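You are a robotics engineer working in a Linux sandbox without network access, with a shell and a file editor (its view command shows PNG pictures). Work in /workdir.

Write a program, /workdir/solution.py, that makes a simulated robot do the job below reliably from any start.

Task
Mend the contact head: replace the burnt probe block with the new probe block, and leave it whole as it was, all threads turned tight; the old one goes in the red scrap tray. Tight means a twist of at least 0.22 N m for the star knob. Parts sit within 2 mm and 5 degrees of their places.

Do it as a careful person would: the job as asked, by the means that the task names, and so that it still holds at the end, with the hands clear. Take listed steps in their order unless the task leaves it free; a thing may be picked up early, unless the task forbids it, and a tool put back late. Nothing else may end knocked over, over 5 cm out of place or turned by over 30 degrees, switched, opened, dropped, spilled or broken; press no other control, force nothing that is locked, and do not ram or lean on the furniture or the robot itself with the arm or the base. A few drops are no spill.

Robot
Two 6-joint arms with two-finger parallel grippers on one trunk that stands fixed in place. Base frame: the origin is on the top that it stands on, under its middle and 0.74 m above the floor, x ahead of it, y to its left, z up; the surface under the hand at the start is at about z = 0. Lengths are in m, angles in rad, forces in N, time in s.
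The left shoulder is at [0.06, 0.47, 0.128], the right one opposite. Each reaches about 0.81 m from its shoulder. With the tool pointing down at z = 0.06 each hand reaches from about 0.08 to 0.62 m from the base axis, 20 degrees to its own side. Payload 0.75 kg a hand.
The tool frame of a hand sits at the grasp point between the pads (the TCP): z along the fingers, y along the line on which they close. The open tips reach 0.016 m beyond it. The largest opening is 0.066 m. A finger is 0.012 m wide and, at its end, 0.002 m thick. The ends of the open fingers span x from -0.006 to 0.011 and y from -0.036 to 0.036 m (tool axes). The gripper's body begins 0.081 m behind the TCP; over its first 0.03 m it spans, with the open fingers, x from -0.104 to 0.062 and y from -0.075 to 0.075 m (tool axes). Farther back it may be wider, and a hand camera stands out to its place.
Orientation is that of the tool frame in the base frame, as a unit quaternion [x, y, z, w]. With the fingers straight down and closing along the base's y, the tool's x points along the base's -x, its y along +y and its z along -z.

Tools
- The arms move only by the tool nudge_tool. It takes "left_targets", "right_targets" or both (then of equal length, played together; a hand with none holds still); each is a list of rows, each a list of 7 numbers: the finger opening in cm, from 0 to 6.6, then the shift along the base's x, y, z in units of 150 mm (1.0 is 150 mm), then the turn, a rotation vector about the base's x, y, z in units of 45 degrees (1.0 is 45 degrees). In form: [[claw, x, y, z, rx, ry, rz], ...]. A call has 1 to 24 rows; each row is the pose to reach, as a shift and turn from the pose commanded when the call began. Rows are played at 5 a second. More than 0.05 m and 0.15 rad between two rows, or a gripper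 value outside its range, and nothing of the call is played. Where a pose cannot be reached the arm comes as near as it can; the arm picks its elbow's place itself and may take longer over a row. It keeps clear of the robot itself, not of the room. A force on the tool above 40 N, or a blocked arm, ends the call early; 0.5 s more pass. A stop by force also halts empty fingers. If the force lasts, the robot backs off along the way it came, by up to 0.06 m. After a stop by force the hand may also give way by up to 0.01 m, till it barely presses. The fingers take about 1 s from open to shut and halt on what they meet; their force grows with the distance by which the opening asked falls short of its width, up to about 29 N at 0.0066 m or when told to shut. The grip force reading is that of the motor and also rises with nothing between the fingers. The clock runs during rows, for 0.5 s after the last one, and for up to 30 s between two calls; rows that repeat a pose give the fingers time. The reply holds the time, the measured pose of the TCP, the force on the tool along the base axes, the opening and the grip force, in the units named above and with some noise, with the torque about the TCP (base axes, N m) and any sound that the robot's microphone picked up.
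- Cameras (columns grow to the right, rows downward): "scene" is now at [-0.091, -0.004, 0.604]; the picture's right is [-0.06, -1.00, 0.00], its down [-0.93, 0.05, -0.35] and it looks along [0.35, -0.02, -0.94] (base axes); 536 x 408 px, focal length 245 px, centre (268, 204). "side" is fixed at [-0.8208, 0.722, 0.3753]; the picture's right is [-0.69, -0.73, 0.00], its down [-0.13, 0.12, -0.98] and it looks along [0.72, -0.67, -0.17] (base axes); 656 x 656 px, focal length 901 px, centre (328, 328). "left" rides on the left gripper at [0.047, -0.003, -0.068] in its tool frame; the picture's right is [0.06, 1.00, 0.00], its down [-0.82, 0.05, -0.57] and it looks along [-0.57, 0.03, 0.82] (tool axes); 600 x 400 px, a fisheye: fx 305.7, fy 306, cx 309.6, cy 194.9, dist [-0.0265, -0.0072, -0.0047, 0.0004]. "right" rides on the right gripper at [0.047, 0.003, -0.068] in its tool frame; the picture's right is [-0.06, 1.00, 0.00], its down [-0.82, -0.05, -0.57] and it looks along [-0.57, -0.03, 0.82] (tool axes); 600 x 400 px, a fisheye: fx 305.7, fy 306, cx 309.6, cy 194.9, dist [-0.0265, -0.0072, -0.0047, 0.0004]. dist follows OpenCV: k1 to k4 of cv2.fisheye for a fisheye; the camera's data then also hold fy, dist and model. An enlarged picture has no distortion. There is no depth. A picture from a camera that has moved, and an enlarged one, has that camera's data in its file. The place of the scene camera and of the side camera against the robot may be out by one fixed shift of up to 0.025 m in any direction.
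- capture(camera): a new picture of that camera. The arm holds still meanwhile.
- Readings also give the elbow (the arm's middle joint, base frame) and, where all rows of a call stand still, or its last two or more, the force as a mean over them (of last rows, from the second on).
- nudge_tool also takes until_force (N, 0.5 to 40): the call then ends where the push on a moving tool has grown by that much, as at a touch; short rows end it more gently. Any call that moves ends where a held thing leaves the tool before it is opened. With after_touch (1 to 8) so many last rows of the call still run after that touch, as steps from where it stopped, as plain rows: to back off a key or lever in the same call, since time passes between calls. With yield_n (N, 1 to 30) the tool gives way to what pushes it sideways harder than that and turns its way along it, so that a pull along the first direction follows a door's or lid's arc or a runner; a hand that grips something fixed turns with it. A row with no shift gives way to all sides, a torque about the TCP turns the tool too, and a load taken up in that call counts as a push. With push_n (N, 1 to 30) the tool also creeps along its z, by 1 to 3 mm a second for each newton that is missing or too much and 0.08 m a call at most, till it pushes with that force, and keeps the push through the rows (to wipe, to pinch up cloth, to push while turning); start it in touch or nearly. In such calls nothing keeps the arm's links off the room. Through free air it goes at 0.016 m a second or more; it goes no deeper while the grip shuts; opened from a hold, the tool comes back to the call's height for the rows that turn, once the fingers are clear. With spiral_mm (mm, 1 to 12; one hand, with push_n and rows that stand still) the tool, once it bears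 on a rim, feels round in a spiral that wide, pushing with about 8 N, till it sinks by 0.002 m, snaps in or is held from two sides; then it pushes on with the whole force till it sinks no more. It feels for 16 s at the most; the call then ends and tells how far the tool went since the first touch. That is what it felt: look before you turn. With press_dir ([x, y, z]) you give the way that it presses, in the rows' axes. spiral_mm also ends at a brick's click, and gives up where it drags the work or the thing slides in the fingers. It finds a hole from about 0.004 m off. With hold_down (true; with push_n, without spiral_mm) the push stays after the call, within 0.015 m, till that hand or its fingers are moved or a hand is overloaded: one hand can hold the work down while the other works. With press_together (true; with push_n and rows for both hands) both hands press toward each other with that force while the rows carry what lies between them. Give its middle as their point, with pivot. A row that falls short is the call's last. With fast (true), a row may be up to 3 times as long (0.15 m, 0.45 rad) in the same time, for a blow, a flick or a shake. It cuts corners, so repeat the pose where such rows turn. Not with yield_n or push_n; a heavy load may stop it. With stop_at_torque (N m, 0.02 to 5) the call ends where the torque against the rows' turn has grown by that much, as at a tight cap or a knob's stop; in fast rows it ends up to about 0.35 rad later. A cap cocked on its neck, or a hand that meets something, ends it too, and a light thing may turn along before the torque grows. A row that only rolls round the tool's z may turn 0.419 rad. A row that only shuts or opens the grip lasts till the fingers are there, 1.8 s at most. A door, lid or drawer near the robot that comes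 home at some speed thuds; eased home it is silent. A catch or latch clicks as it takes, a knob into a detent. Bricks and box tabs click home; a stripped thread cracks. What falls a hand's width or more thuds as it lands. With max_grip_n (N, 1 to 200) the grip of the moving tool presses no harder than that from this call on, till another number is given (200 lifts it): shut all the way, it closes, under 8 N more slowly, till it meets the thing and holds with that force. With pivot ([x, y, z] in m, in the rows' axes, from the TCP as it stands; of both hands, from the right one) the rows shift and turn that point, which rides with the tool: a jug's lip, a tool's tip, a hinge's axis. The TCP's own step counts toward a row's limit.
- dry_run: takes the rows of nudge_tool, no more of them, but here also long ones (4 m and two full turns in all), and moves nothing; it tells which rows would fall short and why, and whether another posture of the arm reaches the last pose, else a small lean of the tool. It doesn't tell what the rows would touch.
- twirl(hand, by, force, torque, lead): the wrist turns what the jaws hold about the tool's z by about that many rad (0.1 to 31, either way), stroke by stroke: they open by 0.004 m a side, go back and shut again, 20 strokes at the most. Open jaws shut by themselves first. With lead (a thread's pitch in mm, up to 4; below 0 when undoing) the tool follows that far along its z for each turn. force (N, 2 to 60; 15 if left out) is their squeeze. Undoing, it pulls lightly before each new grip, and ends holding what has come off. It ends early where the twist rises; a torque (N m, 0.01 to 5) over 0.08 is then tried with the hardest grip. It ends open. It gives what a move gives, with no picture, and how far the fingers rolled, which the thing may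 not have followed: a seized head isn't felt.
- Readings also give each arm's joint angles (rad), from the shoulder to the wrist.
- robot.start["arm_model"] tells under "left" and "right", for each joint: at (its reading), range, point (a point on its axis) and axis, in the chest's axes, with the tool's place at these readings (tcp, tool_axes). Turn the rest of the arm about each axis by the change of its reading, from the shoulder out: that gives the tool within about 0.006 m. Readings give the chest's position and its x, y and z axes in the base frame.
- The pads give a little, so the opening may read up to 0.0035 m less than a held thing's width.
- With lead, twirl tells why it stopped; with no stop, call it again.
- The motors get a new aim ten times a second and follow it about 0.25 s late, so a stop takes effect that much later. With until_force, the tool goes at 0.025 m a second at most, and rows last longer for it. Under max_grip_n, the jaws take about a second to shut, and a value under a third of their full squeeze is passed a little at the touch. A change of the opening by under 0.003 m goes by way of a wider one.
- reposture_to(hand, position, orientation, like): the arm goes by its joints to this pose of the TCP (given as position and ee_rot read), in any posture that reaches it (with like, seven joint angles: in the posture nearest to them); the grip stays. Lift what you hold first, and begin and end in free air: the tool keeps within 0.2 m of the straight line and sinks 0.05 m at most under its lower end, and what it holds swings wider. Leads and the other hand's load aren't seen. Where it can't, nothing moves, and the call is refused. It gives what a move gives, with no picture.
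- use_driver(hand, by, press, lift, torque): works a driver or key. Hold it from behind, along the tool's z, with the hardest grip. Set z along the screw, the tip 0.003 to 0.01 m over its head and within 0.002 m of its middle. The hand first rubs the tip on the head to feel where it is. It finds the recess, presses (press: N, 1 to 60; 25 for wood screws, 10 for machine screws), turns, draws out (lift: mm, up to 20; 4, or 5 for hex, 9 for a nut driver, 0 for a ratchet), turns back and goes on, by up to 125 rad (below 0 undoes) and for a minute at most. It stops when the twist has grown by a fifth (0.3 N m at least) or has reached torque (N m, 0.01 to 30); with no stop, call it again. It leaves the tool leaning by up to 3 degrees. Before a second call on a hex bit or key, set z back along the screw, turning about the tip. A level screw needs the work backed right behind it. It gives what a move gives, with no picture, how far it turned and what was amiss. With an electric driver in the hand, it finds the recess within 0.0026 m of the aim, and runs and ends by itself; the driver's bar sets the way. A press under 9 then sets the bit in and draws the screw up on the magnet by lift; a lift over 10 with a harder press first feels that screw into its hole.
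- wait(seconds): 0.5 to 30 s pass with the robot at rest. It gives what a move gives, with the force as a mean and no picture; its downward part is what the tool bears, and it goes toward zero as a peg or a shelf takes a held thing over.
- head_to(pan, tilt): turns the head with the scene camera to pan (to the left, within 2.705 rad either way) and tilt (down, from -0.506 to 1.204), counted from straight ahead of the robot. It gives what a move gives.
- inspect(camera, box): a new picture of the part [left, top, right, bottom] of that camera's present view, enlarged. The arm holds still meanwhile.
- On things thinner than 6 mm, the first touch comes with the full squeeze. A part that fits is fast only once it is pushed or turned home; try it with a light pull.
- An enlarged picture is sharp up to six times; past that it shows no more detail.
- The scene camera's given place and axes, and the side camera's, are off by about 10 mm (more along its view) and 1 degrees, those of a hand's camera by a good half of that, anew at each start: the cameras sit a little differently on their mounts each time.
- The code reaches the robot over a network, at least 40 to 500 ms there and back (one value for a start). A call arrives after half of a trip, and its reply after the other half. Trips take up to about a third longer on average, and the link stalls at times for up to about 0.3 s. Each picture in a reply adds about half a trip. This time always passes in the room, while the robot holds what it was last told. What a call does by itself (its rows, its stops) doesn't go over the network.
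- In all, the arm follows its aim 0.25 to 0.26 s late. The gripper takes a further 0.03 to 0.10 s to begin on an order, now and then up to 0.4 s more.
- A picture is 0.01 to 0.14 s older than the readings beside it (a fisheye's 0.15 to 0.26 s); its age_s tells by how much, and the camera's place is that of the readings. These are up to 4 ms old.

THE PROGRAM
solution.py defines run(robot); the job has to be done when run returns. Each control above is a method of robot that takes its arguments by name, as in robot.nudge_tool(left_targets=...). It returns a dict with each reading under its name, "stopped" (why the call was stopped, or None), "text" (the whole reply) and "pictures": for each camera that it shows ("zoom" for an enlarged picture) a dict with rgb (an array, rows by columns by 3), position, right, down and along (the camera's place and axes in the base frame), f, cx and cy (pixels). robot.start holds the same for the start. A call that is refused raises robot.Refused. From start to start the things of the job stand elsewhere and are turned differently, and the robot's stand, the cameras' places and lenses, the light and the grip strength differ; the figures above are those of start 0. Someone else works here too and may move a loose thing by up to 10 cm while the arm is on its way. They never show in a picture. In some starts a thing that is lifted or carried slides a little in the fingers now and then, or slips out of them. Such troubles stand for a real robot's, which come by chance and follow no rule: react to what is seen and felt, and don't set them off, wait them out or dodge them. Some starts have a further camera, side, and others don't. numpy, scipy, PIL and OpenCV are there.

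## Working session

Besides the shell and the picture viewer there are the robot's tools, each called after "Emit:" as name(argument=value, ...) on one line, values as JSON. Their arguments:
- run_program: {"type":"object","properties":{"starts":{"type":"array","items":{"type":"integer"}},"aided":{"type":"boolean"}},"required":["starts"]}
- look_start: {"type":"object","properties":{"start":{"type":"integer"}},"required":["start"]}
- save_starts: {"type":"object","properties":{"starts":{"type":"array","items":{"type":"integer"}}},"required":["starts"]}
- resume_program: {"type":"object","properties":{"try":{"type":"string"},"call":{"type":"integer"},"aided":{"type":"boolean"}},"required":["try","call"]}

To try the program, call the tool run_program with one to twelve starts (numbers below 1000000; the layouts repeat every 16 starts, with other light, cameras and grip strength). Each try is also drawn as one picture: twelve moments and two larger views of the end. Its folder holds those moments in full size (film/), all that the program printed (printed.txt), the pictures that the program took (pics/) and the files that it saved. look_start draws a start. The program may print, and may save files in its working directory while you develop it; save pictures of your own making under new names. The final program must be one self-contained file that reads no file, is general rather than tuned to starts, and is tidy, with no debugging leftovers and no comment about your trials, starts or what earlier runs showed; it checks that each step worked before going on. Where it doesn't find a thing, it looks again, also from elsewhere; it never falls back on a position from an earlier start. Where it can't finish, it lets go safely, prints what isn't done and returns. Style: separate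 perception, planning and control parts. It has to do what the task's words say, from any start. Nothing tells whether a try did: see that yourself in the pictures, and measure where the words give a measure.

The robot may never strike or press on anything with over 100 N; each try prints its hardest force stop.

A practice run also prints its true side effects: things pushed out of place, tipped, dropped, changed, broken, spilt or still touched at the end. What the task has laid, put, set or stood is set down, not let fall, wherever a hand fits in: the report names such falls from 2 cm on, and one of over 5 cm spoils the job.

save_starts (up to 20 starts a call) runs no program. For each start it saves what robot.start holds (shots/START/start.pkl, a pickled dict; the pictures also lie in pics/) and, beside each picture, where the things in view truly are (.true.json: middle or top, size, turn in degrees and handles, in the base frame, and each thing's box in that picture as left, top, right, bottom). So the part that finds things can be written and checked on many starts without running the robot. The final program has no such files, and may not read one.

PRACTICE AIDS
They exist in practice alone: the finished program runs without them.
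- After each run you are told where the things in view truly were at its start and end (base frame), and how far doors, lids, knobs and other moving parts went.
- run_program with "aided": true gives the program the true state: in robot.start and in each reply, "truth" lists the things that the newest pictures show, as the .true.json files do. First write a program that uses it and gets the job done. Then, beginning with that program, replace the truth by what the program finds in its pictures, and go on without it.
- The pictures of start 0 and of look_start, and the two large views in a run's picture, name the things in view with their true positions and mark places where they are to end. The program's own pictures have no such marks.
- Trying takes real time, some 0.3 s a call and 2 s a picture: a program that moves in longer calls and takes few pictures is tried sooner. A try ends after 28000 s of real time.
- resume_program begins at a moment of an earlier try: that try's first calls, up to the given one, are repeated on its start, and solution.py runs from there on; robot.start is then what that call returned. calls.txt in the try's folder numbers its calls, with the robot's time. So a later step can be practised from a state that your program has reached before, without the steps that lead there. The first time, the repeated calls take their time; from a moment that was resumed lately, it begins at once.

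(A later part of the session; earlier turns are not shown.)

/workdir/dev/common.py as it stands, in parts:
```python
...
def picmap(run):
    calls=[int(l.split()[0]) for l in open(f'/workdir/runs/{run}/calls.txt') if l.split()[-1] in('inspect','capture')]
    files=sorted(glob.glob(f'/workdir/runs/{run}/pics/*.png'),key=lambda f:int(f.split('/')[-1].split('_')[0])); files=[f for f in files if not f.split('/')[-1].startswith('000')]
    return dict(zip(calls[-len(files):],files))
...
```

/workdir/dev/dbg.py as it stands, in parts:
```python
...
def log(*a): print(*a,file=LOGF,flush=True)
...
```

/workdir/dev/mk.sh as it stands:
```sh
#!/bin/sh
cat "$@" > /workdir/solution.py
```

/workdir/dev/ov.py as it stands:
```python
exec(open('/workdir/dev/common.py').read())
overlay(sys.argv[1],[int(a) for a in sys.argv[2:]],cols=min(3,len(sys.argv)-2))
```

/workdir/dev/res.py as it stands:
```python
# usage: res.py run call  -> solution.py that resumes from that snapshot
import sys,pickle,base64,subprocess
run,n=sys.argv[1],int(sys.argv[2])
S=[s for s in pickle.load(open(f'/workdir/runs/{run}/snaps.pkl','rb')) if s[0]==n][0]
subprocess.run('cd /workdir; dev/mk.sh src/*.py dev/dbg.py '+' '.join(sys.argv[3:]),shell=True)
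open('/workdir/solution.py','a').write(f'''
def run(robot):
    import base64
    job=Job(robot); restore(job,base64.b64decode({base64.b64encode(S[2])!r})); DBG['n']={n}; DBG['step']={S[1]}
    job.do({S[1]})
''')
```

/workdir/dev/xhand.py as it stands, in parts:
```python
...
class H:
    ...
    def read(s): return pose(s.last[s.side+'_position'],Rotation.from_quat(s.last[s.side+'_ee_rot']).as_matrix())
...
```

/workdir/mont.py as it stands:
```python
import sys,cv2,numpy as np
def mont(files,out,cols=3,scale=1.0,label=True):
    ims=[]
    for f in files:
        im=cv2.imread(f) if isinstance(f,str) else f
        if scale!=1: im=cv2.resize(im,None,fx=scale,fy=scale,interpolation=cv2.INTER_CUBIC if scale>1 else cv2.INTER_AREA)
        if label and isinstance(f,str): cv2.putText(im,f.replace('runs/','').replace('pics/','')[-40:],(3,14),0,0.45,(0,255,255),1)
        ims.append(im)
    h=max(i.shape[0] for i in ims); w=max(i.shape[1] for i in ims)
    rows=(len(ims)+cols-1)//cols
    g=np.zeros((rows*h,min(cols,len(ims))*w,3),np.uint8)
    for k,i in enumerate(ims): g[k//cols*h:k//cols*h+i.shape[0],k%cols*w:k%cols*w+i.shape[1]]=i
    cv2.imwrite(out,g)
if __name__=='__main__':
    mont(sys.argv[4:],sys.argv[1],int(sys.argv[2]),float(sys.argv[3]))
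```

```bash
cd /workdir
sed -n '/>> scrap_burnt/,/>> tighten/p' runs/016_start0/log.txt | cut -c1-215 | sed 's/ sd \[[^]]*\]//; s/  */ /g' | head -120
```

```text
#223 >> scrap_burnt_block t=358 real=467
#225 travel [ 66.7 -319.5 253.9] [ 0.8 -0.1 0.4] F[-0.1 1.5 -1.1] T[ 0. -0.06 0.05] w47.5 g0
#225 >> get_bearings t=361 real=469
#229 travel [ 16.8 73.5 165. ] [ 0.3 0.3 -90. ] F[-0.4 2.1 -0.4] T[ 0.03 -0.05 0.04] w66.2 g0
 calib True [-2. 0.8 -0. ] [ 0.2 -0.2 0. ]
 #231 sight head True 1.00 501 tool [-1.6 5.1 1.7] [1.4 2. 2.5] 
#231 >> pick burnt probe block t=367 real=479
#236 travel [ -0.8 48.4 110.7] [ 0.2 0.1 -90.3] F[0.5 1. 0.5] T[ 0.04 0.03 -0.03] w66.2 g0
 #237 sight head True 0.99 448 tool [ 0.5 0.4 -0.7] [ 0.1 -0.1 0.2] 
 #237 sight burnt True 0.90 142 tool [-0. 0. -0.] [-0. -0. -0.] at [ 0. 51.7 34. ] [0.5 0.2 0. ] true [180. -22. 51.] y0 t0
 #239 sight head True 0.99 372 tool [ 0.2 -0.6 -0.6] [ 0. -0. 0.2] 
 #239 sight burnt True 0.87 160 tool [-0. -0. 0.] [0. 0. 0.] at [ 0. 51.6 34. ] [-0.1 0.2 -0. ] true [180. -22. 51.] y0 t0
 #244 sight head True 0.99 351 tool [-0.1 0.3 0.8] [ 0.1 -0.1 0. ] 
 #244 sight burnt True 0.75 145 tool [ 0. -0. -0.] [-0. 0. -0.] at [-0. 51.7 34.1] [-0. -0. -0.] true [180. -22. 51.] y0 t0
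#245 shut_on [ 0.4 46.6 64.5] [ -0.3 -0.3 -90. ] F[-2. 1.8 0.8] T[-0.08 0.05 0.04] w39.1 g29
#251 lift [ 1.8 46.5 81.1] [ 0. 0. -90.] F[-0.2 -0.6 -2.7] T[-0.05 -0.03 -0.04] w39.1 g28 | load [ 1.4 -0.1 16.7] [ 0.4 -0.1 0.1] true [182. -22. 68.] y0 t0
 #252 load True 0.90 153 change [ 0.4 -0.3 0.1] [-0.3 0. 0. ]
 #252 sight head True 1.00 289 tool [-0.3 0.3 -0.3] [-0. 0.1 -0.1] 
#256 travel [ -3.5 273.7 100.1] [ -0.9 -0.8 -90. ] F[ 0.1 -0.2 0. ] T[0. 0.03 0.04] w39.1 g29 | load [ -3.6 226.2 35.8] [-1. 0. 0.1] true [174. 204. 86.] y0 t1
 #257 load True 0.95 186 change [-0. 0.1 0.2] [ 0. 0.2 -0.1]
 #257 sight tray True 1.00 91 tool [0.7 0.7 0.1] [-0.2 0.1 0. ] at [ -2.1 275.2 0. ] [ 0. -0. -0.3] true [175. 200. 18.] y0 t0
 #259 load True 0.96 187 change [-0. 0. -0.] [ 0.1 -0. -0. ]
 #259 sight tray True 1.00 71 tool [ 0. 0. -0.1] [-0.1 -0.1 0. ] at [ -2.2 275.3 0. ] [ 0. 0. -0.3] true [175. 200. 18.] y0 t0
#259 >> set_down t=398 real=525
#265 lower=1 [ -2.5 269.7 34.6] [ -0.3 -0.4 -90.3] F[ 0.7 -0.2 8.7] T[ 0.02 0.15 -0.05] w39.1 g28 | load [ -2.5 222.6 -29.6] [-0.2 0.1 -0.3] true [175. 200. 21.] y0 t0
#265 >> release t=405 real=531
 #270 sight burnt True 0.99 152 tool [ 1.1 -0.4 -3.4] [ 0.2 -0. -0.1] at [ -6.6 275.1 0.9] [-0.1 0. 0.9] true [169. 200. 21.] y0 t0
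#270 SNAP step 5
#270 >> put_on new probe block t=409 real=538
#273 travel [ 67.4 475.2 255.2] [-0.3 -0.5 0.6] F[ 0.9 -0.8 0.6] T[ 0. 0.05 -0.01] w61.1 g0
#273 >> pick new probe block t=415 real=541
#277 travel [-148.9 -206.5 80.8] [ -0.9 -0.6 125. ] F[-0.3 0.4 -0.4] T[ 0.02 0.03 -0.04] w64.3 g0
 #278 sight new True 0.89 303 tool [1.2 0.5 2.1] [ 2. -2.3 0. ] at [-149.8 -211.1 -0.2] [-0. 0. 35.7] true [ 31. -282. 17.] y36 t0
 #280 sight new True 0.90 314 tool [-0.3 -0.4 -1. ] [-0.2 0.4 0.1] at [-149. -210.3 -0.2] [ 0. -0. 35.4] true [ 31. -282. 17.] y36 t0
 #283 sight new True 0.88 308 tool [-0.1 0.1 -0. ] [0.1 0.2 0. ] at [-148.5 -210.6 -0.2] [-0.1 -0.1 35.3] true [ 31. -282. 17.] y36 t0
#284 shut_on [-151.9 -206.3 28.2] [ 0.3 0.2 124.9] F[-0.4 -0.1 5.1] T[-0.13 0.02 0.06] w39.2 g29
#288 lift [-152.8 -206. 46.9] [ 0.6 0.2 125.1] F[-0.9 0.5 -2.5] T[0.01 0.06 0.05] w39.2 g28 | load [-149.5 -262.2 -15.5] [ 0.1 0. 35.5] true [ 30. -282. 36.] y36 t0
 #289 load True 0.86 300 change [-0.4 -0.1 -0.5] [ 0.2 0.1 -0.6]
#289 >> insert t=432 real=565
#292 travel [ -4.7 57.6 119. ] [ 0.7 0.4 90.6] F[-1.2 -3. -0.5] T[-0.03 0.01 0.07] w39.2 g28 | load [-4.9 0.1 56.1] [0.1 0.5 0.5] true [173. -23. 107.] y0 t1
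 #293 load True 0.90 285 change [ 0. -0.1 0.1] [-0.2 -0.1 -0.1]
 #293 sight head True 0.91 68 tool [ 1.1 -0.1 -0.4] [-1.1 1.3 -0.9] 
 #297 load True 0.84 287 change [ 0. -0.2 0.2] [-0.4 -0.1 0. ]
 #297 sight head True 0.96 74 tool [-3.5 0.6 -0.1] [ 0.3 -1.2 0.5] 
 #301 load True 0.87 296 change [ 0. -0. 0.] [-0. -0. 0.]
 #301 sight head True 0.99 93 tool [-0.2 -0.2 -0.2] [-0.1 -0.1 0.1] 
#312 lower=1 [-0.1 57.9 62.4] [ 0.8 -0.4 90.2] F[ 0.8 -0.5 8.6] T[-0.35 -0.09 -0.07] w39.2 g29 | load [-0.1 0.4 -0.2] [ 0.2 -0.2 -0. ] true [180. -22. 51.] y0 t0
 #313 load True 0.84 294 change [ 0. -0.3 0.3] [-0.4 -0. -0. ]
 #313 sight head True 0.96 80 tool [-0.2 -0.1 0.1] [0.1 0.1 0.1] 
#313 >> release t=458 real=600
 #318 sight head True 0.97 274 tool [ 0.7 -0.3 0.1] [-0.1 -0.1 -0.2] 
 #318 sight new True 0.89 309 tool [-0. -0. 0.] [-0. -0. -0.] at [-0.4 52.3 33.9] [0.2 0.1 0.4] true [180. -22. 51.] y0 t0
#318 SNAP step 6
#318 >> put_on clamp bar t=463 real=608
#318 >> pick clamp bar t=463 real=608
#325 travel [ 85.7 -160.3 68. ] [-0.2 0.1 44.5] F[ 0.4 -0.1 1. ] T[-0.02 0. -0.05] w50.5 g0
 #326 sight bar True 0.97 192 tool [ 0.6 -0.2 -0.7] [-1.2 1.5 0. ] at [ 82.3 -158. 0. ] [ 0.1 -0. -45.1] true [ 261. -235. 6.] y-44 t0
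 #329 sight bar True 0.95 189 tool [-0.2 0.1 -0.4] [0.5 0.1 0. ] at [ 82.8 -158.7 0. ] [ 0. -0. -45.2] true [ 261. -235. 6.] y-44 t0
 #333 sight bar True 0.91 181 tool [-0. 0.1 0.1] [0.1 0. 0. ] at [ 82.9 -159.3 0. ] [ -0. -0. -45.4] true [ 261. -235. 6.] y-44 t0
#334 shut_on [ 82.9 -157.4 17.9] [ 0.2 -0. 44.7] F[-1.6 -0.5 1.3] T[-0.04 0.12 -0.04] w25.5 g29
#339 lift [ 82.8 -156.2 37.6] [ 0.5 -0.5 44.9] F[ 0.1 0.7 -2.2] T[ 0.02 -0.03 0.06] w25.5 g28 | load [ 82.9 -157.9 -28.3] [ 0.6 -0.1 -45.2] true [ 260. -233. 26.] y-44 t1
 #340 load True 0.90 178 change [-1.4 0.6 0.2] [ 0. -0.1 0. ]
#340 >> insert t=484 real=633
#343 travel [ 4.8 -3.4 115.9] [-0.3 -0.7 89.1] F[-0.7 -2.7 -1.3] T[ 0.01 -0.02 -0.06] w25.5 g29 | load [ 5. -4. 50.3] [ 0.2 -1. -1. ] true [186. -81. 106.] y0 t3
 #344 load True 0.86 161 change [-0. 0. 0.] [-0. 0.1 0. ]
 #344 sight head True 0.99 181 tool [0.7 0.3 1.6] [ 0.6 -1.5 0. ] 
 #346 load True 0.86 170 change [ 0. -0. 0.] [-0. 0. 0.]
 #346 sight head True 0.99 202 tool [-0.4 -0.5 -0.6] [-0.2 -0. 0.1] 
 #350 load True 0.89 177 change [ 0. -0. 0.] [ 0.1 -0.1 0. ]
 #350 sight head True 0.99 189 tool [-0.2 0.2 0.1] [0. 0. 0.1] 
#367 lower=1 [ 0.5 0.6 65.6] [ 0.5 0.1 90. ] F[ 0. -2.1 9.3] T[-0.31 -0.05 -0.01] w25.5 g29 | load [ 0.4 -0. 0. ] [ 0.3 -0. -0. ] true [180. -77. 54.] y0 t0
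 #368 load True 0.83 153 change [0.1 0. 0.5] [ 0.3 -0.1 -0.1]
 #368 sight head True 0.99 144 tool [-0.7 0.3 -0.1] [0.1 0.2 0.3] 
#368 >> release t=513 real=674
 #373 sight head True 1.00 271 tool [ 0.7 -0.5 0.2] [-0.2 -0.2 -0.3] 
 #373 sight bar True 0.89 161 tool [-0. -0. -0.] [-0. 0. -0.] at [-0.2 0.5 48.8] [ 1.3 -0.1 0.3] true [180. -77. 54.] y0 t0
#373 SNAP step 7
#373 >> put_on star knob t=518 real=681
#373 >> pick star knob t=518 real=681
#378 travel [ -21.8 -154.9 79.9] [ 0.3 -0.9 90.4] F[0.2 0. 1.4] T[-0.04 0.05 0. ] w55.4 g0
 #379 sight knob True 0.97 96 tool [ 0.2 -0.1 -1.1] [ 0. 0.1 -0. ] at [ -22.2 -158.1 0. ] [ 0. -0. -119.4] true [ 159. -232. 13.] y-118 t0
 #381 sight knob True 0.97 101 tool [-0.1 0.1 -0.1] [-0. 0.2 0. ] at [ -21.6 -158.4 0. ] [ 0. -0. -119.6] true [ 159. -232. 13.] y-118 t0
 #384 sight knob True 0.94 98 tool [-0.1 0.1 0. ] [0.2 0.1 0. ] at [ -21.2 -159. 0. ] [ 0. -0. -119.9] true [ 159. -232. 13.] y-118 t0
#385 shut_on [ -20.7 -154.8 24.5] [ 0.2 -0.2 90. ] F[1.4 1.4 2.2] T[-0.05 0.03 0.01] w30.4 g29
#390 lift [ -20.4 -154.2 44.6] [ 0.2 -0.2 90.2] F[-0.1 0.7 -2. ] T[-0.01 -0.05 0.04] w30.4 g29 | load [ -20.9 -158.4 -39.9] [ 0. -0.1 -119.6] true [ 160. -232. 33.] y-118 t0
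 #391 load True 0.97 61 change [-0.1 0.4 -0.4] [ 0.3 -0.4 -0. ]
#391 >> insert t=538 real=709
#394 travel [ 3.9 2.5 121.8] [ 0.4 -0.7 89.4] F[-0.9 -2.1 -1.3] T[0.01 0. 0.07] w30.4 g29 | load [ 3.9 -1.7 36.9] [ 0. -0.3 -0.4] true [184. -76. 111.] y-121 t1
 #395 load True 0.94 79 change [ 0.1 0.3 -0.3] [ 0.3 -0.2 -0.1]
 #395 sight head True 1.00 226 tool [0.5 0.1 1.5] [-0.1 -0.4 -0.2] 
 #398 load True 0.93 82 change [ 0. -0.2 -0. ] [-0.7 -0. 0.1]
 #398 sight head True 0.99 218 tool [-0.4 -0.3 -0.5] [-0.1 0.1 0.1] 
 #402 load True 0.95 82 change [0. 0.1 0. ] [ 0.4 -0.2 -0.1]
 #402 sight head True 1.00 217 tool [-0.1 0.1 -0.2] [-0. 0.1 0.2] 
#411 lower=1 [ 0.3 3.7 92.6] [ 1. -0.2 89.9] F[-0.3 -2.9 10.1] T[-0.42 0.09 0. ] w30.4 g29 | load [ 0.2 -0.1 7.4] [ 0.1 -0. -0. ] true [180. -74. 80.] y-120 t0
 #412 load True 1.00 84 change [ 0. -0.3 -0. ] [-0.9 -0.1 0.1]
 #412 sight head True 0.99 199 tool [-0.2 0.1 0.1] [0.1 0. 0. ] 
#412 >> release t=562 real=749
 #417 sight head True 0.99 300 tool [ 0.5 -0.5 0.2] [-0.1 -0.1 -0.2] 
 #417 sight knob True 0.97 123 tool [-0. -0. 0.] [-0. -0. -0.] at [ 0. -0.2 67.3] [-0.8 -0. 0.4] true [180. -74. 80.] y-120 t0
#417 SNAP step 8
#417 >> tighten_knob t=568 real=758
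```

```bash
cd /workdir && cat > dev/lg.sh <<'E'
#!/bin/sh
# lg.sh run from to  (call numbers)
awk -v a=$2 -v b=$3 '{m=match($0,/#[0-9]+/); n=m?substr($0,RSTART+1,RLENGTH-1)+0:n; if(n>=a&&n<=b)print}' /workdir/runs/$1/log.txt | sed 's/ sd \[[^]]*\]//; s/  */ /g; s/\[ /[/g; s/ \]/]/g; s/tool \[-\?0\. -\?0\. -\?0\.\] \[-\?0\. -\?0\. -\?0\.\]//' | cut -c1-200
E
chmod +x dev/lg.sh; dev/lg.sh 016_start0 520 575; echo; dev/lg.sh 016_start2 300 420
```

```text
#520 shut_on [0.3 -0.5 88.5] [-0.2 0.1 100.3] F[-2.4 -2.5 2.5] T[0.08 0.02 -0.05] w30.6 g29
#522 stroke=0.0701 [-0.2 0.2 88.1] [-0. -0.3 -19.] F[-0.5 -0.2 0.5] T[-0.02 0.02 0.05] w48.2 g0
 #524 sight head True 0.99 268  
 #524 sight knob True 0.96 112  at [-0. -0.2 61.2] [-0.6 0.1 10.9] true [180. -74. 74.] y-108 t0
#525 shut_on [0.4 -1.3 87.4] [0. 0.3 100.4] F[-0.9 -0.6 0.8] T[0.09 0.11 -0.03] w30.4 g29
#527 stroke=0.0462 [-1.1 0.3 86.9] [0.1 0.3 -18.7] F[-1.3 -0.4 -1.4] T[0.04 -0.01 0.03] w48.2 g0
#532 shut_on [-0.1 0.8 87.4] [0.1 -0.1 102.6] F[-0.5 -0.2 0.] T[0.06 -0.17 -0.01] w29.9 g29
#534 stroke=0.064 [-0. 0.6 86.9] [0.1 -0. -17.3] F[-0.5 0.2 0.1] T[-0.05 0. 0.03] w48.3 g0
 #536 sight head True 1.00 270 tool [-0.3 0. -0.1] [-0. -0. 0.] 
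 #536 sight knob True 0.93 108  at [-0. -0.2 60.4] [-0.2 0.7 132.5] true [180. -74. 73.] y11 t0
#537 shut_on [-0.2 0.1 87.2] [-0.2 0.1 102.4] F[-0.4 -0.2 2.3] T[-0.13 -0.02 -0.04] w30.3 g29
 #555 sight head True 1.00 268 tool [0.2 0.1 0.] [0. 0. 0.1] 
 #555 sight knob True 0.97 113  at [-0. -0.2 60.] [-0.3 0.6 133.] true [180. -74. 73.] y-107 t0
#557 shut_on [-0.1 -0.2 86.6] [-0.1 0.2 103.7] F[0.1 1.8 0.5] T[-0.02 -0.02 0.01] w30.3 g29
#567 SNAP step 9
#567 >> check_head t=810 real=1011
#570 travel [1.2 22. 145.3] [0.4 -0.8 90.1] F[-1.1 0.1 1.4] T[-0.03 -0.02 -0.01] w52.4 g0
 #571 sight head True 0.95 340 tool [0.6 -0.6 0.2] [-0. -0.1 -0.7] 
 #571 sight knob True 0.97 76  at [-0. 0.7 59.9] [0.5 -2.1 146.1] true [180. -74. 72.] y-153 t0
 #572 sight head True 0.95 338 tool [-0.1 -0. -0.2] [-0. 0. 0.] 
 #572 sight bar True 0.83 82  at [-0. 1.1 49.9] [3.9 -0.6 -0.] true [180. -77. 54.] y0 t0
#572 TROUBLE in check_head: the clamp bar is not in its seat
#572 >> back_off t=813 real=1018
#572 SNAP step 9
#572 >> check_head t=813 real=1018
#573 travel [1.7 21.4 145.3] [0.2 -0.8 89.4] F[-1.1 0.1 1.4] T[-0.03 -0.02 -0.01] w52.4 g0
 #574 sight head True 0.94 334 tool [-0.1 -0.1 -0.1] [0. 0. 0.] 
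 #574 sight knob True 0.99 77  at [-0. 0.5 60.1] [0.4 -1.5 146.4] true [180. -74. 72.] y-153 t0
 #575 sight head True 0.94 334 tool [-0.1 -0.1 -0.2] [-0. 0. 0.] 
 #575 sight bar True 0.82 80  at [-0. 1. 50.] [4.8 -0.6 -0.1] true [180. -77. 54.] y0 t0
#575 TROUBLE in check_head: the clamp bar is not in its seat
#575 >> back_off t=813 real=1025
#575 SNAP step 9
#575 >> check_head t=813 real=1025

#301 lift [0.4 49.2 76.7] [0.3 0.3 -89.9] F[0.3 0.3 -2.5] T[-0.04 0.03 0.02] w39.2 g30 | load [-0. 0. 17.] [0.2 0. -0.] true [180. -21. 68.] y0 t0
 #302 load True 0.98 166 change [0.5 0.4 0.1] [-0.1 0. 0.1]
 #302 sight head True 0.98 293 tool [0.2 -0. 0.8] [-0. 0.2 -0.2] 
#306 travel [-0.4 275. 95.3] [-0.6 -1. -90.1] F[-0.3 -0.6 -0.1] T[0.03 0.03 -0.02] w39.2 g30 | load [-0.3 225.5 35.5] [-1.3 -0.3 -0.1] true [181. 203. 85.] y0 t2
 #307 load True 0.94 181 change [0. 0.1 -0.] [0. -0.1 -0.1]
 #307 sight tray True 0.79 62 tool [1.1 -0.5 -0.4] [1.3 -1.2 0.1] at [-3.4 277.3 -0.1] [0.1 0.1 178.6] true [175. 200. 18.] y0 t0
 #309 load True 0.95 183 change [-0. 0. 0.1] [-0. 0.1 -0.]
 #309 sight tray True 1.00 65 tool [0.5 0.4 -0.8] [-0.6 0.4 -0.] at [-4.5 276.8 0.1] [-0.1 -0.3 179.3] true [175. 200. 18.] y0 t0
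#309 >> set_down t=514 real=610
#315 lower=1 [-5. 274.6 30.5] [0.2 0.4 -89.9] F[-0.2 2.4 8.6] T[0.24 -0.08 -0.02] w39.2 g30 | load [-5. 225.8 -29.1] [0.1 0.1 0.] true [175. 203. 21.] y0 t0
#315 >> release t=521 real=616
 #320 sight burnt True 0.89 147 tool [-0.1 -0.1 -2.9] [-0.1 0. -0.] at [-4.4 278.1 0.9] [0. -0. 0.3] true [175. 203. 21.] y0 t0
#320 SNAP step 5
#320 >> put_on new probe block t=527 real=623
#322 travel [58.3 471.5 252.6] [-1.5 0.1 -0.] F[0.1 0. -2.] T[0.01 0.01 -0.03] w61.2 g0
#322 >> pick new probe block t=531 real=626
 #323 cannot reach [265. -117.1 27.] [-0. -0. -146.6]
 #324 cannot reach [263.5 -118. 26.] [15.3 4.6 -145.9]
 #325 cannot reach [266.6 -116. 27.6] [-15.3 -4.6 -145.9]
#329 travel [94.6 -39.7 75.5] [-0.6 0.1 33.2] F[-1. -2.8 -0.4] T[-0.07 -0.01 0.01] w64.4 g0
 #330 sight head True 1.00 109 tool [-0.4 -1.5 -1.6] [-0. -0.3 0.3] 
 #330 sight new True 0.95 323 tool [0.3 0.6 0.2] [-0.6 0.3 0.] at [89.5 -34.3 -0.1] [-0. -0.1 124.3] true [269. -108. 17.] y124 t0
 #333 sight head True 0.99 104 tool [-1.1 -0.4 -0.7] [0.1 -0.1 0.2] 
 #333 sight new True 0.95 349 tool [0.1 -0.1 0.2] [0.2 0.2 0.] at [89.6 -34.3 -0.2] [-0.2 -0.1 124.2] true [269. -108. 17.] y124 t0
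 #337 sight head True 1.00 88 tool [-0.3 0.3 -0.1] [0. -0. 0.1] 
 #337 sight new True 0.96 354 tool [-0. 0. 0.2] [-0.1 0. 0.] at [89.6 -34.3 -0.3] [-0.2 -0.2 124.3] true [269. -108. 17.] y124 t0
#338 shut_on [90.9 -33.2 29.] [-0.3 -0. 34.] F[-1.2 -0.5 1.7] T[0.07 -0.16 0.01] w39.4 g30
#345 lift [92.2 -33.5 49.2] [-0.6 -0.4 34.2] F[0.7 0.2 -2.7] T[0.03 0. 0.01] w39.4 g30 | load [91.1 -86.6 -14.1] [-0.7 -0.3 124.4] true [271. -109. 37.] y124 t0
 #346 load True 0.92 337 change [0. 0.5 -0.] [0.2 0.2 -0.1]
 #346 sight head True 1.00 97 tool [0.4 -0.3 -0.] [-0. -0.1 -0.2] 
#346 >> stand_aside t=554 real=656
#350 travel [102.1 -140.5 67.1] [0.4 0.1 -44.6] F[-0.3 1.4 -0.5] T[0.04 0. 0.01] w39.4 g30 | load [100.6 -190.8 3.8] [0.3 -0.4 45.5] true [280. -215. 55.] y45 t1
 #351 load True 0.94 346 change [-0.1 0. -0.] [0.1 0.3 -0.1]
#351 >> set_down t=561 real=665
#358 lower=1 [102.2 -140.1 29.3] [0.2 0.1 -44.1] F[-0.4 -0.6 5.3] T[-0.19 -0.01 -0.06] w39.4 g30 | load [100.5 -190.6 -34.] [0. 0.1 46.] true [279. -214. 17.] y45 t1
#358 >> release t=569 real=674
 #363 sight new True 0.95 344 tool [0.1 -0.2 0.4] [0.2 0.2 -0.] at [100.1 -138.1 0.] [-0. -0. 46.3] true [280. -214. 17.] y45 t0
#363 >> pick new probe block t=574 real=679
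 #364 cannot reach [272.5 -213.5 27.] [-0. -0. 135.6]
 #365 cannot reach [271.3 -212.3 26.] [-14.2 5.8 135.]
 #366 cannot reach [273.9 -214.9 27.6] [14.2 -5.8 135.]
#370 travel [102.7 -141.3 77.5] [-0.1 0.1 -44.1] F[0.1 -1. -1.9] T[0.05 -0.04 -0.04] w64.4 g0
 #371 sight new True 0.98 315 tool [0.1 -0.1 -0.1] [0. 0. -0.] at [99.8 -137.8 0.] [-0. -0. 46.4] true [280. -214. 17.] y45 t0
 #374 sight new True 0.95 346 tool [-0.2 0.1 -0.9] [-0.1 0.1 0.] at [100.8 -138.2 0.1] [-0. -0.1 46.] true [280. -214. 17.] y45 t0
 #379 sight new True 0.96 350 tool [0. 0.1 0.7] [0.2 -0.1 0.] at [100.6 -138.9 -0.] [-0.1 0. 46.] true [280. -214. 17.] y45 t0
#380 shut_on [102.9 -142. 28.1] [0. 0.1 -44.] F[-0.5 -0.3 1.2] T[0.04 -0.02 -0.03] w39.3 g30
#385 lift [103.2 -142. 48.8] [0.1 0.1 -44.] F[0.2 0.5 -2.] T[0.02 -0.01 0.03] w39.3 g30 | load [100.9 -191. -13.3] [-0. -0. 46.] true [280. -215. 38.] y45 t0
 #386 load True 0.95 346 change [-0.6 -0.1 -0.] [0.1 -0.1 -0.1]
#386 >> stand_aside t=594 real=705
#388 travel [105.1 -141.2 62.5] [-0.3 -0.1 -44.2] F[1.1 0. -2.1] T[0.03 0.01 0.04] w39.3 g30 | load [102.4 -190.9 0.3] [-0.3 0.1 45.7] true [282. -215. 52.] y45 t0
 #389 load True 0.95 345 change [0. 0. 0.] [0. -0. 0.]
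#389 >> set_down t=597 real=709
#396 lower=1 [104.6 -141.7 28.2] [-0.1 0.1 -44.3] F[-1.2 -0.7 7.4] T[-0.12 0.06 0.01] w39.3 g30 | load [101.9 -191.2 -33.9] [-0. 0. 45.6] true [281. -215. 17.] y45 t0
#396 >> release t=605 real=717
 #401 sight new True 0.94 341 tool [0.1 -0.2 0.1] [-0.1 0. -0.] at [101.4 -138.3 -0.] [0. -0. 46.] true [281. -215. 17.] y45 t0
#401 >> pick new probe block t=610 real=722
 #402 cannot reach [273.8 -213.7 27.] [-0. -0. 135.2]
 #403 cannot reach [272.6 -212.5 26.] [-14.2 5.8 134.6]
 #404 cannot reach [275.2 -215.1 27.6] [14.1 -5.9 134.6]
#408 travel [105. -141.3 77.9] [-0.2 0. -44.4] F[-0.2 -0.1 -2.4] T[0.03 -0.01 -0.01] w64.2 g0
 #409 sight new True 0.97 298 tool [0.1 -0. 0.] [-0. 0. -0.] at [100.8 -138.1 -0.] [0. -0. 46.] true [281. -215. 17.] y45 t0
 #412 sight new True 0.95 345 tool [-0.2 0.1 -0.5] [-0. 0. 0.] at [101.8 -138.9 0.] [0. -0.1 45.8] true [281. -215. 17.] y45 t0
 #418 sight new True 0.98 352 tool [-0. 0.1 0.3] [0.1 -0. 0.] at [101.9 -139.3 -0.] [-0. -0. 45.6] true [281. -215. 17.] y45 t0
```

```bash
cd /workdir && n=$(grep -n '>> put_on clamp' runs/016_start3/log.txt | head -1 | sed 's/.*#\([0-9]*\).*/\1/'); dev/lg.sh 016_start3 $((n-12)) $((n+130))
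```

```text
#329 lower=1 [0.2 57.2 62.] [0.3 -0. 90.2] F[-1.6 -0.1 10.4] T[-0.26 0.08 0.07] w39.1 g32 | load [0.2 0.4 0.2] [-0. 0. 0.] true [130. 28. 51.] y0 t0
 #330 load True 0.92 340 change [-0. 0. -0.] [-0. 0.1 0.]
 #330 sight head True 0.98 100 tool [0.2 0.1 -0.2] [-0.1 -0.1 -0.] 
#330 >> release t=434 real=558
 #335 sight head True 0.99 264 tool [-0.3 0.1 -0.1] [0. 0. 0.1] 
 #335 sight new True 0.96 342  at [0.5 52.2 34.3] [0.1 -0.1 -0.1] true [130. 28. 51.] y0 t0
#335 SNAP step 6
#335 >> put_on clamp bar t=438 real=564
#335 >> pick clamp bar t=438 real=564
#342 travel [-62.7 -197.7 69.2] [0.2 -0.3 88.9] F[0.5 0.3 0.9] T[-0.01 0.03 0.01] w50.4 g0
 #343 sight bar True 0.89 176 tool [-0.2 0.2 0.9] [-0.9 0.3 -0.] at [-61.2 -197.5 0.] [0.1 -0. -1.1] true [69. -225. 6.] y-2 t0
 #346 sight bar True 0.95 189 tool [0.2 -0.2 -0.4] [0.3 -0.2 -0.] at [-61.8 -197.3 0.] [-0. 0. -0.9] true [69. -225. 6.] y-2 t0
 #352 sight bar True 0.94 187 tool [-0. -0. 0.] [0.1 -0.2 -0.] at [-62. -197.3 0.] [-0.1 0. -0.7] true [69. -225. 6.] y-2 t0
#353 shut_on [-61.8 -197.5 17.6] [-0.3 -0.3 89.6] F[0.9 0.2 4.] T[0. -0.05 -0.06] w25.0 g33
#358 lift [-62. -197.2 38.4] [-0.2 -0.4 89.7] F[0.5 0. -1.8] T[0.03 0.02 0.02] w25.0 g33 | load [-62.2 -197. -27.2] [0.1 0. -0.6] true [68. -225. 27.] y0 t0
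 #359 load True 0.93 185 change [0.3 -0.2 0.2] [-0. 0.1 0.1]
#359 >> insert t=459 real=588
#362 travel [-4. 0.2 113.2] [0. -0.7 90.5] F[-1.3 -3. 0.] T[-0.01 -0.02 -0.02] w25.0 g33 | load [-3.9 0.3 47.8] [0.4 0.1 0.4] true [126. -27. 102.] y0 t1
 #363 load True 0.87 174 change [0. -0. -0.1] [0.1 -0.1 0.]
 #363 sight head True 0.98 244 tool [0.2 -0.4 -0.2] [0.4 0.2 -0.1] 
 #365 load True 0.87 174 change [0. -0. 0.] [-0.1 -0.1 0.]
 #365 sight head True 1.00 247 tool [-0.2 0.3 -0.2] [0.1 -0.1 -0.1] 
 #369 load True 0.85 171 change [-0. -0. 0.] [0. 0.1 0.]
 #369 sight head True 1.00 257 tool [0.1 -0. 0.2] [0. -0. -0.1] 
#386 lower=1 [-0.2 0.4 65.3] [-0.1 -0.7 89.9] F[-1.5 0. 10.9] T[-0.24 0.08 0.03] w25.0 g33 | load [-0.1 0.5 -0.1] [0.3 0. -0.2] true [130. -27. 54.] y0 t0
 #387 load True 0.77 149 change [0. 1.6 -0.] [-0.9 -0.1 0.]
 #387 sight head True 1.00 200 tool [0.3 -0.2 -0.1] [-0.1 -0. -0.1] 
#396 lift [0.7 0.8 102.6] [-0.2 -0.6 89.7] F[-0.7 0. -1.5] T[0.02 0.03 -0.04] w25.0 g34 | load [0.9 2.4 37.1] [-0.7 -0.2 -0.4] true [130. -26. 92.] y0 t0
 #399 load True 0.85 170 change [0. -1.6 -0.] [0.8 -0. -0.]
 #399 sight head True 1.00 244 tool [-0.3 0.4 0.3] [0.1 -0. 0.2] 
 #403 load True 0.85 171 change [-0. -0. 0.] [0. 0. -0.]
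 #403 sight head True 1.00 233 tool [0.1 -0.1 -0.1] [0. 0. -0.1] 
#423 lower=1 [-0.2 0.4 65.3] [-0.1 -0.7 90.1] F[0.5 -0.2 10.5] T[-0.27 0.07 0.03] w25.0 g33 | load [-0.1 0.5 -0.] [0.2 -0.2 0.] true [130. -27. 54.] y0 t0
 #424 load True 0.75 145 change [0. 1.6 -0.1] [-0.8 -0.1 0.1]
 #424 sight head True 1.00 202 tool [0.4 -0.1 -0.2] [-0.1 -0. -0.2] 
#434 lift [0.9 0.7 104.1] [-0.2 -0.6 89.6] F[0.1 -0.8 -2.5] T[0.06 -0.01 -0.02] w25.0 g33 | load [1.1 2.3 38.7] [-0.7 -0.2 -0.5] true [130. -26. 93.] y0 t0
 #438 load True 0.85 171 change [0. -1.6 0.] [0.8 -0. -0.]
 #438 sight head True 0.99 270 tool [-0.4 0. 0.3] [0.1 0. 0.3] 
 #442 load True 0.86 172 change [0. 0. 0.] [-0. 0. -0.]
 #442 sight head True 1.00 239 tool [0. -0. -0.2] [-0. -0. 0.] 
#464 lower=1 [-0.3 0.5 65.1] [0.3 -0.7 90.3] F[-0.9 -2.5 14.] T[-0.24 0.03 -0.18] w25.0 g32 | load [-0.2 0.6 -0.3] [0.4 -0. 0.2] true [130. -27. 54.] y0 t0
 #465 load True 0.77 151 change [0. 1.6 -0.1] [-1.2 -0.2 -0.]
 #465 sight head True 1.00 199 tool [0.4 -0.1 -0.] [-0.1 -0. -0.3] 
```

```bash
cd /workdir && python3 dev/ov.py 016_start3 369 387 && python3 - <<'E'
exec(open('/workdir/dev/common.py').read())
m=picmap('016_start3'); a=cv2.imread(m[387]); b=cv2.imread('/tmp/m.png')
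a=cv2.resize(a,(b.shape[0],b.shape[0])); cv2.imwrite('/tmp/m.png',np.hstack([b,a]))
E
```

```text
(no output)
```

View /tmp/m.png

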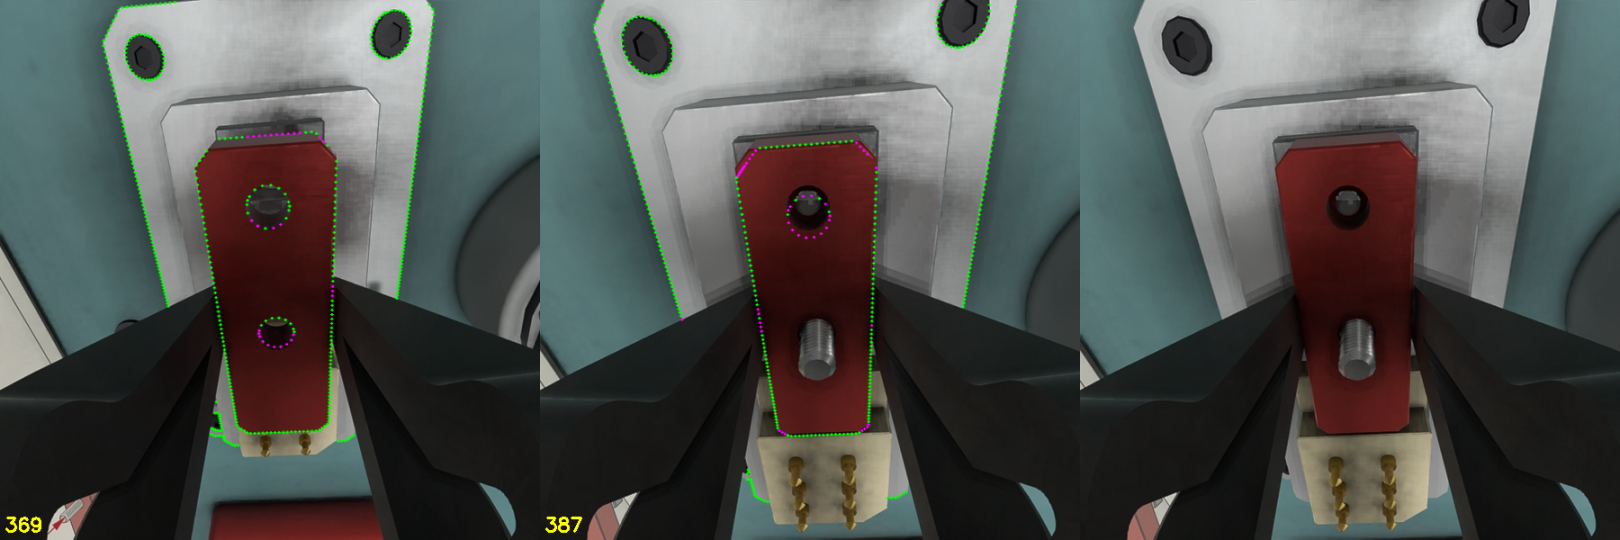

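```bash
cd /workdir && dev/lg.sh 016_start4 0 14; echo; dev/lg.sh 016_start5 225 262; python3 mont.py /tmp/m.png 3 0.8 $(ls runs/016_start4/pics/*.png | sed -n '5,7p') $(ls runs/016_start5/pics/*.png | tail -n 14 | head -6)
```

```text
#0 SNAP step 0
#0 >> get_ready t=0 real=0
 #6 recognise leaflet 0.96 172 mid [506. -25. 141.] [-0. 1. -6.] true None
 #7 recognise contact head 0.29 297 mid [153. -51. 69.] [2. 1. 179.] true None
#7 TROUBLE in get_ready: the contact head was not found
#7 >> back_off t=9 real=74
#7 SNAP step 0
#7 >> get_ready t=9 real=74
 #13 recognise leaflet 0.96 172 mid [506. -25. 141.] [-0. 1. -6.] true None
 #14 recognise contact head 0.30 303 mid [153. -51. 69.] [2. 1. 179.] true None
#14 TROUBLE in get_ready: the contact head was not found
#14 >> back_off t=42 real=130
#14 SNAP step 0
#14 >> get_ready t=42 real=130

 #225 sight head True 0.97 492 tool [-3.1 0.5 -0.8] [-0.1 -1.6 1.] 
#225 >> pick burnt probe block t=331 real=437
#229 travel [1.2 50.6 114.1] [0.3 0.1 -90.1] F[-1.7 3.6 -0.2] T[0.02 0.01 -0.01] w65.8 g0
 #230 sight head True 0.97 384 tool [0.1 -0. -0.6] [0.1 0.1 0.2] 
 #230 sight burnt True 0.86 136  at [-0.4 52.2 34.9] [-4.7 1.1 -0.4] true [180. -22. 51.] y0 t0
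 #233 sight head True 1.00 297 tool [-0.6 0.7 0.1] [0.1 0.1 -0.1] 
 #233 sight burnt True 0.70 108  at [0.2 53.1 35.1] [-4.6 -0.2 0.2] true [180. -22. 51.] y0 t0
 #239 sight head True 1.00 275 tool [0.3 0.4 0.2] [-0.1 0.1 -0.2] 
 #239 sight burnt True 0.64 95  at [-0.8 53.5 34.9] [-4.2 1.5 -1.5] true [180. -22. 51.] y0 t0
#242 shut_on [0.5 53. 63.8] [-4.7 -2. -91.4] F[-0.5 2.6 1.3] T[0.03 0. 0.02] w39.3 g31
#247 lift [0.5 51.4 80.5] [-4.8 -1.7 -91.3] F[-0.5 -0.2 -2.5] T[-0.04 -0.04 0.03] w39.3 g31 | load [-1. -0.1 17.6] [-4.1 1.8 -1.4] true [180. -24. 68.] y0 t0
 #248 load True 0.92 180 change [1. -1.9 -1.3] [4. -1.3 1.4]
 #248 sight head True 0.99 227 tool [0. -0.1 0.4] [0.1 -0.1 0.1] 
 #251 STOP nudge_tool stopped in row 8 (left hand): the held thing left the tool; the commanded pose is now the measured one
#251 TROUBLE in travel: the burnt probe block slipped out of the fingers
#251 >> back_off t=356 real=472
#253 SNAP step 4
#253 >> scrap_burnt_block t=359 real=474
#253 >> find burnt probe block t=359 real=474
#255 travel [61.8 466.6 255.9] [0. 0.3 -0.6] F[-0.7 -0.1 -1.5] T[-0.02 0. -0.02] w45.5 g0
 #257 recognise burnt probe block 0.47 113 mid [130. 83. 17.] [1. 1. -81.] true [127. 77. 20.] y-81 t90
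#257 TROUBLE in find: the burnt probe block was not found
#257 >> back_off t=363 real=483
#257 SNAP step 4
#257 >> scrap_burnt_block t=363 real=483
#257 >> find burnt probe block t=363 real=483
 #259 recognise burnt probe block 0.47 115 mid [130. 83. 17.] [1. 1. -81.] true [127. 77. 20.] y-81 t90
#259 TROUBLE in find: the burnt probe block was not found
#259 >> back_off t=363 real=492
#259 SNAP step 4
#259 >> scrap_burnt_block t=363 real=492
#259 >> find burnt probe block t=363 real=492
 #261 recognise burnt probe block 0.47 115 mid [130. 83. 17.] [1. 1. -81.] true [127. 77. 20.] y-81 t90
#261 TROUBLE in find: the burnt probe block was not found
#261 >> back_off t=363 real=502
#261 SNAP step 4
#261 >> scrap_burnt_block t=363 real=502
#261 >> find burnt probe block t=363 real=502
```

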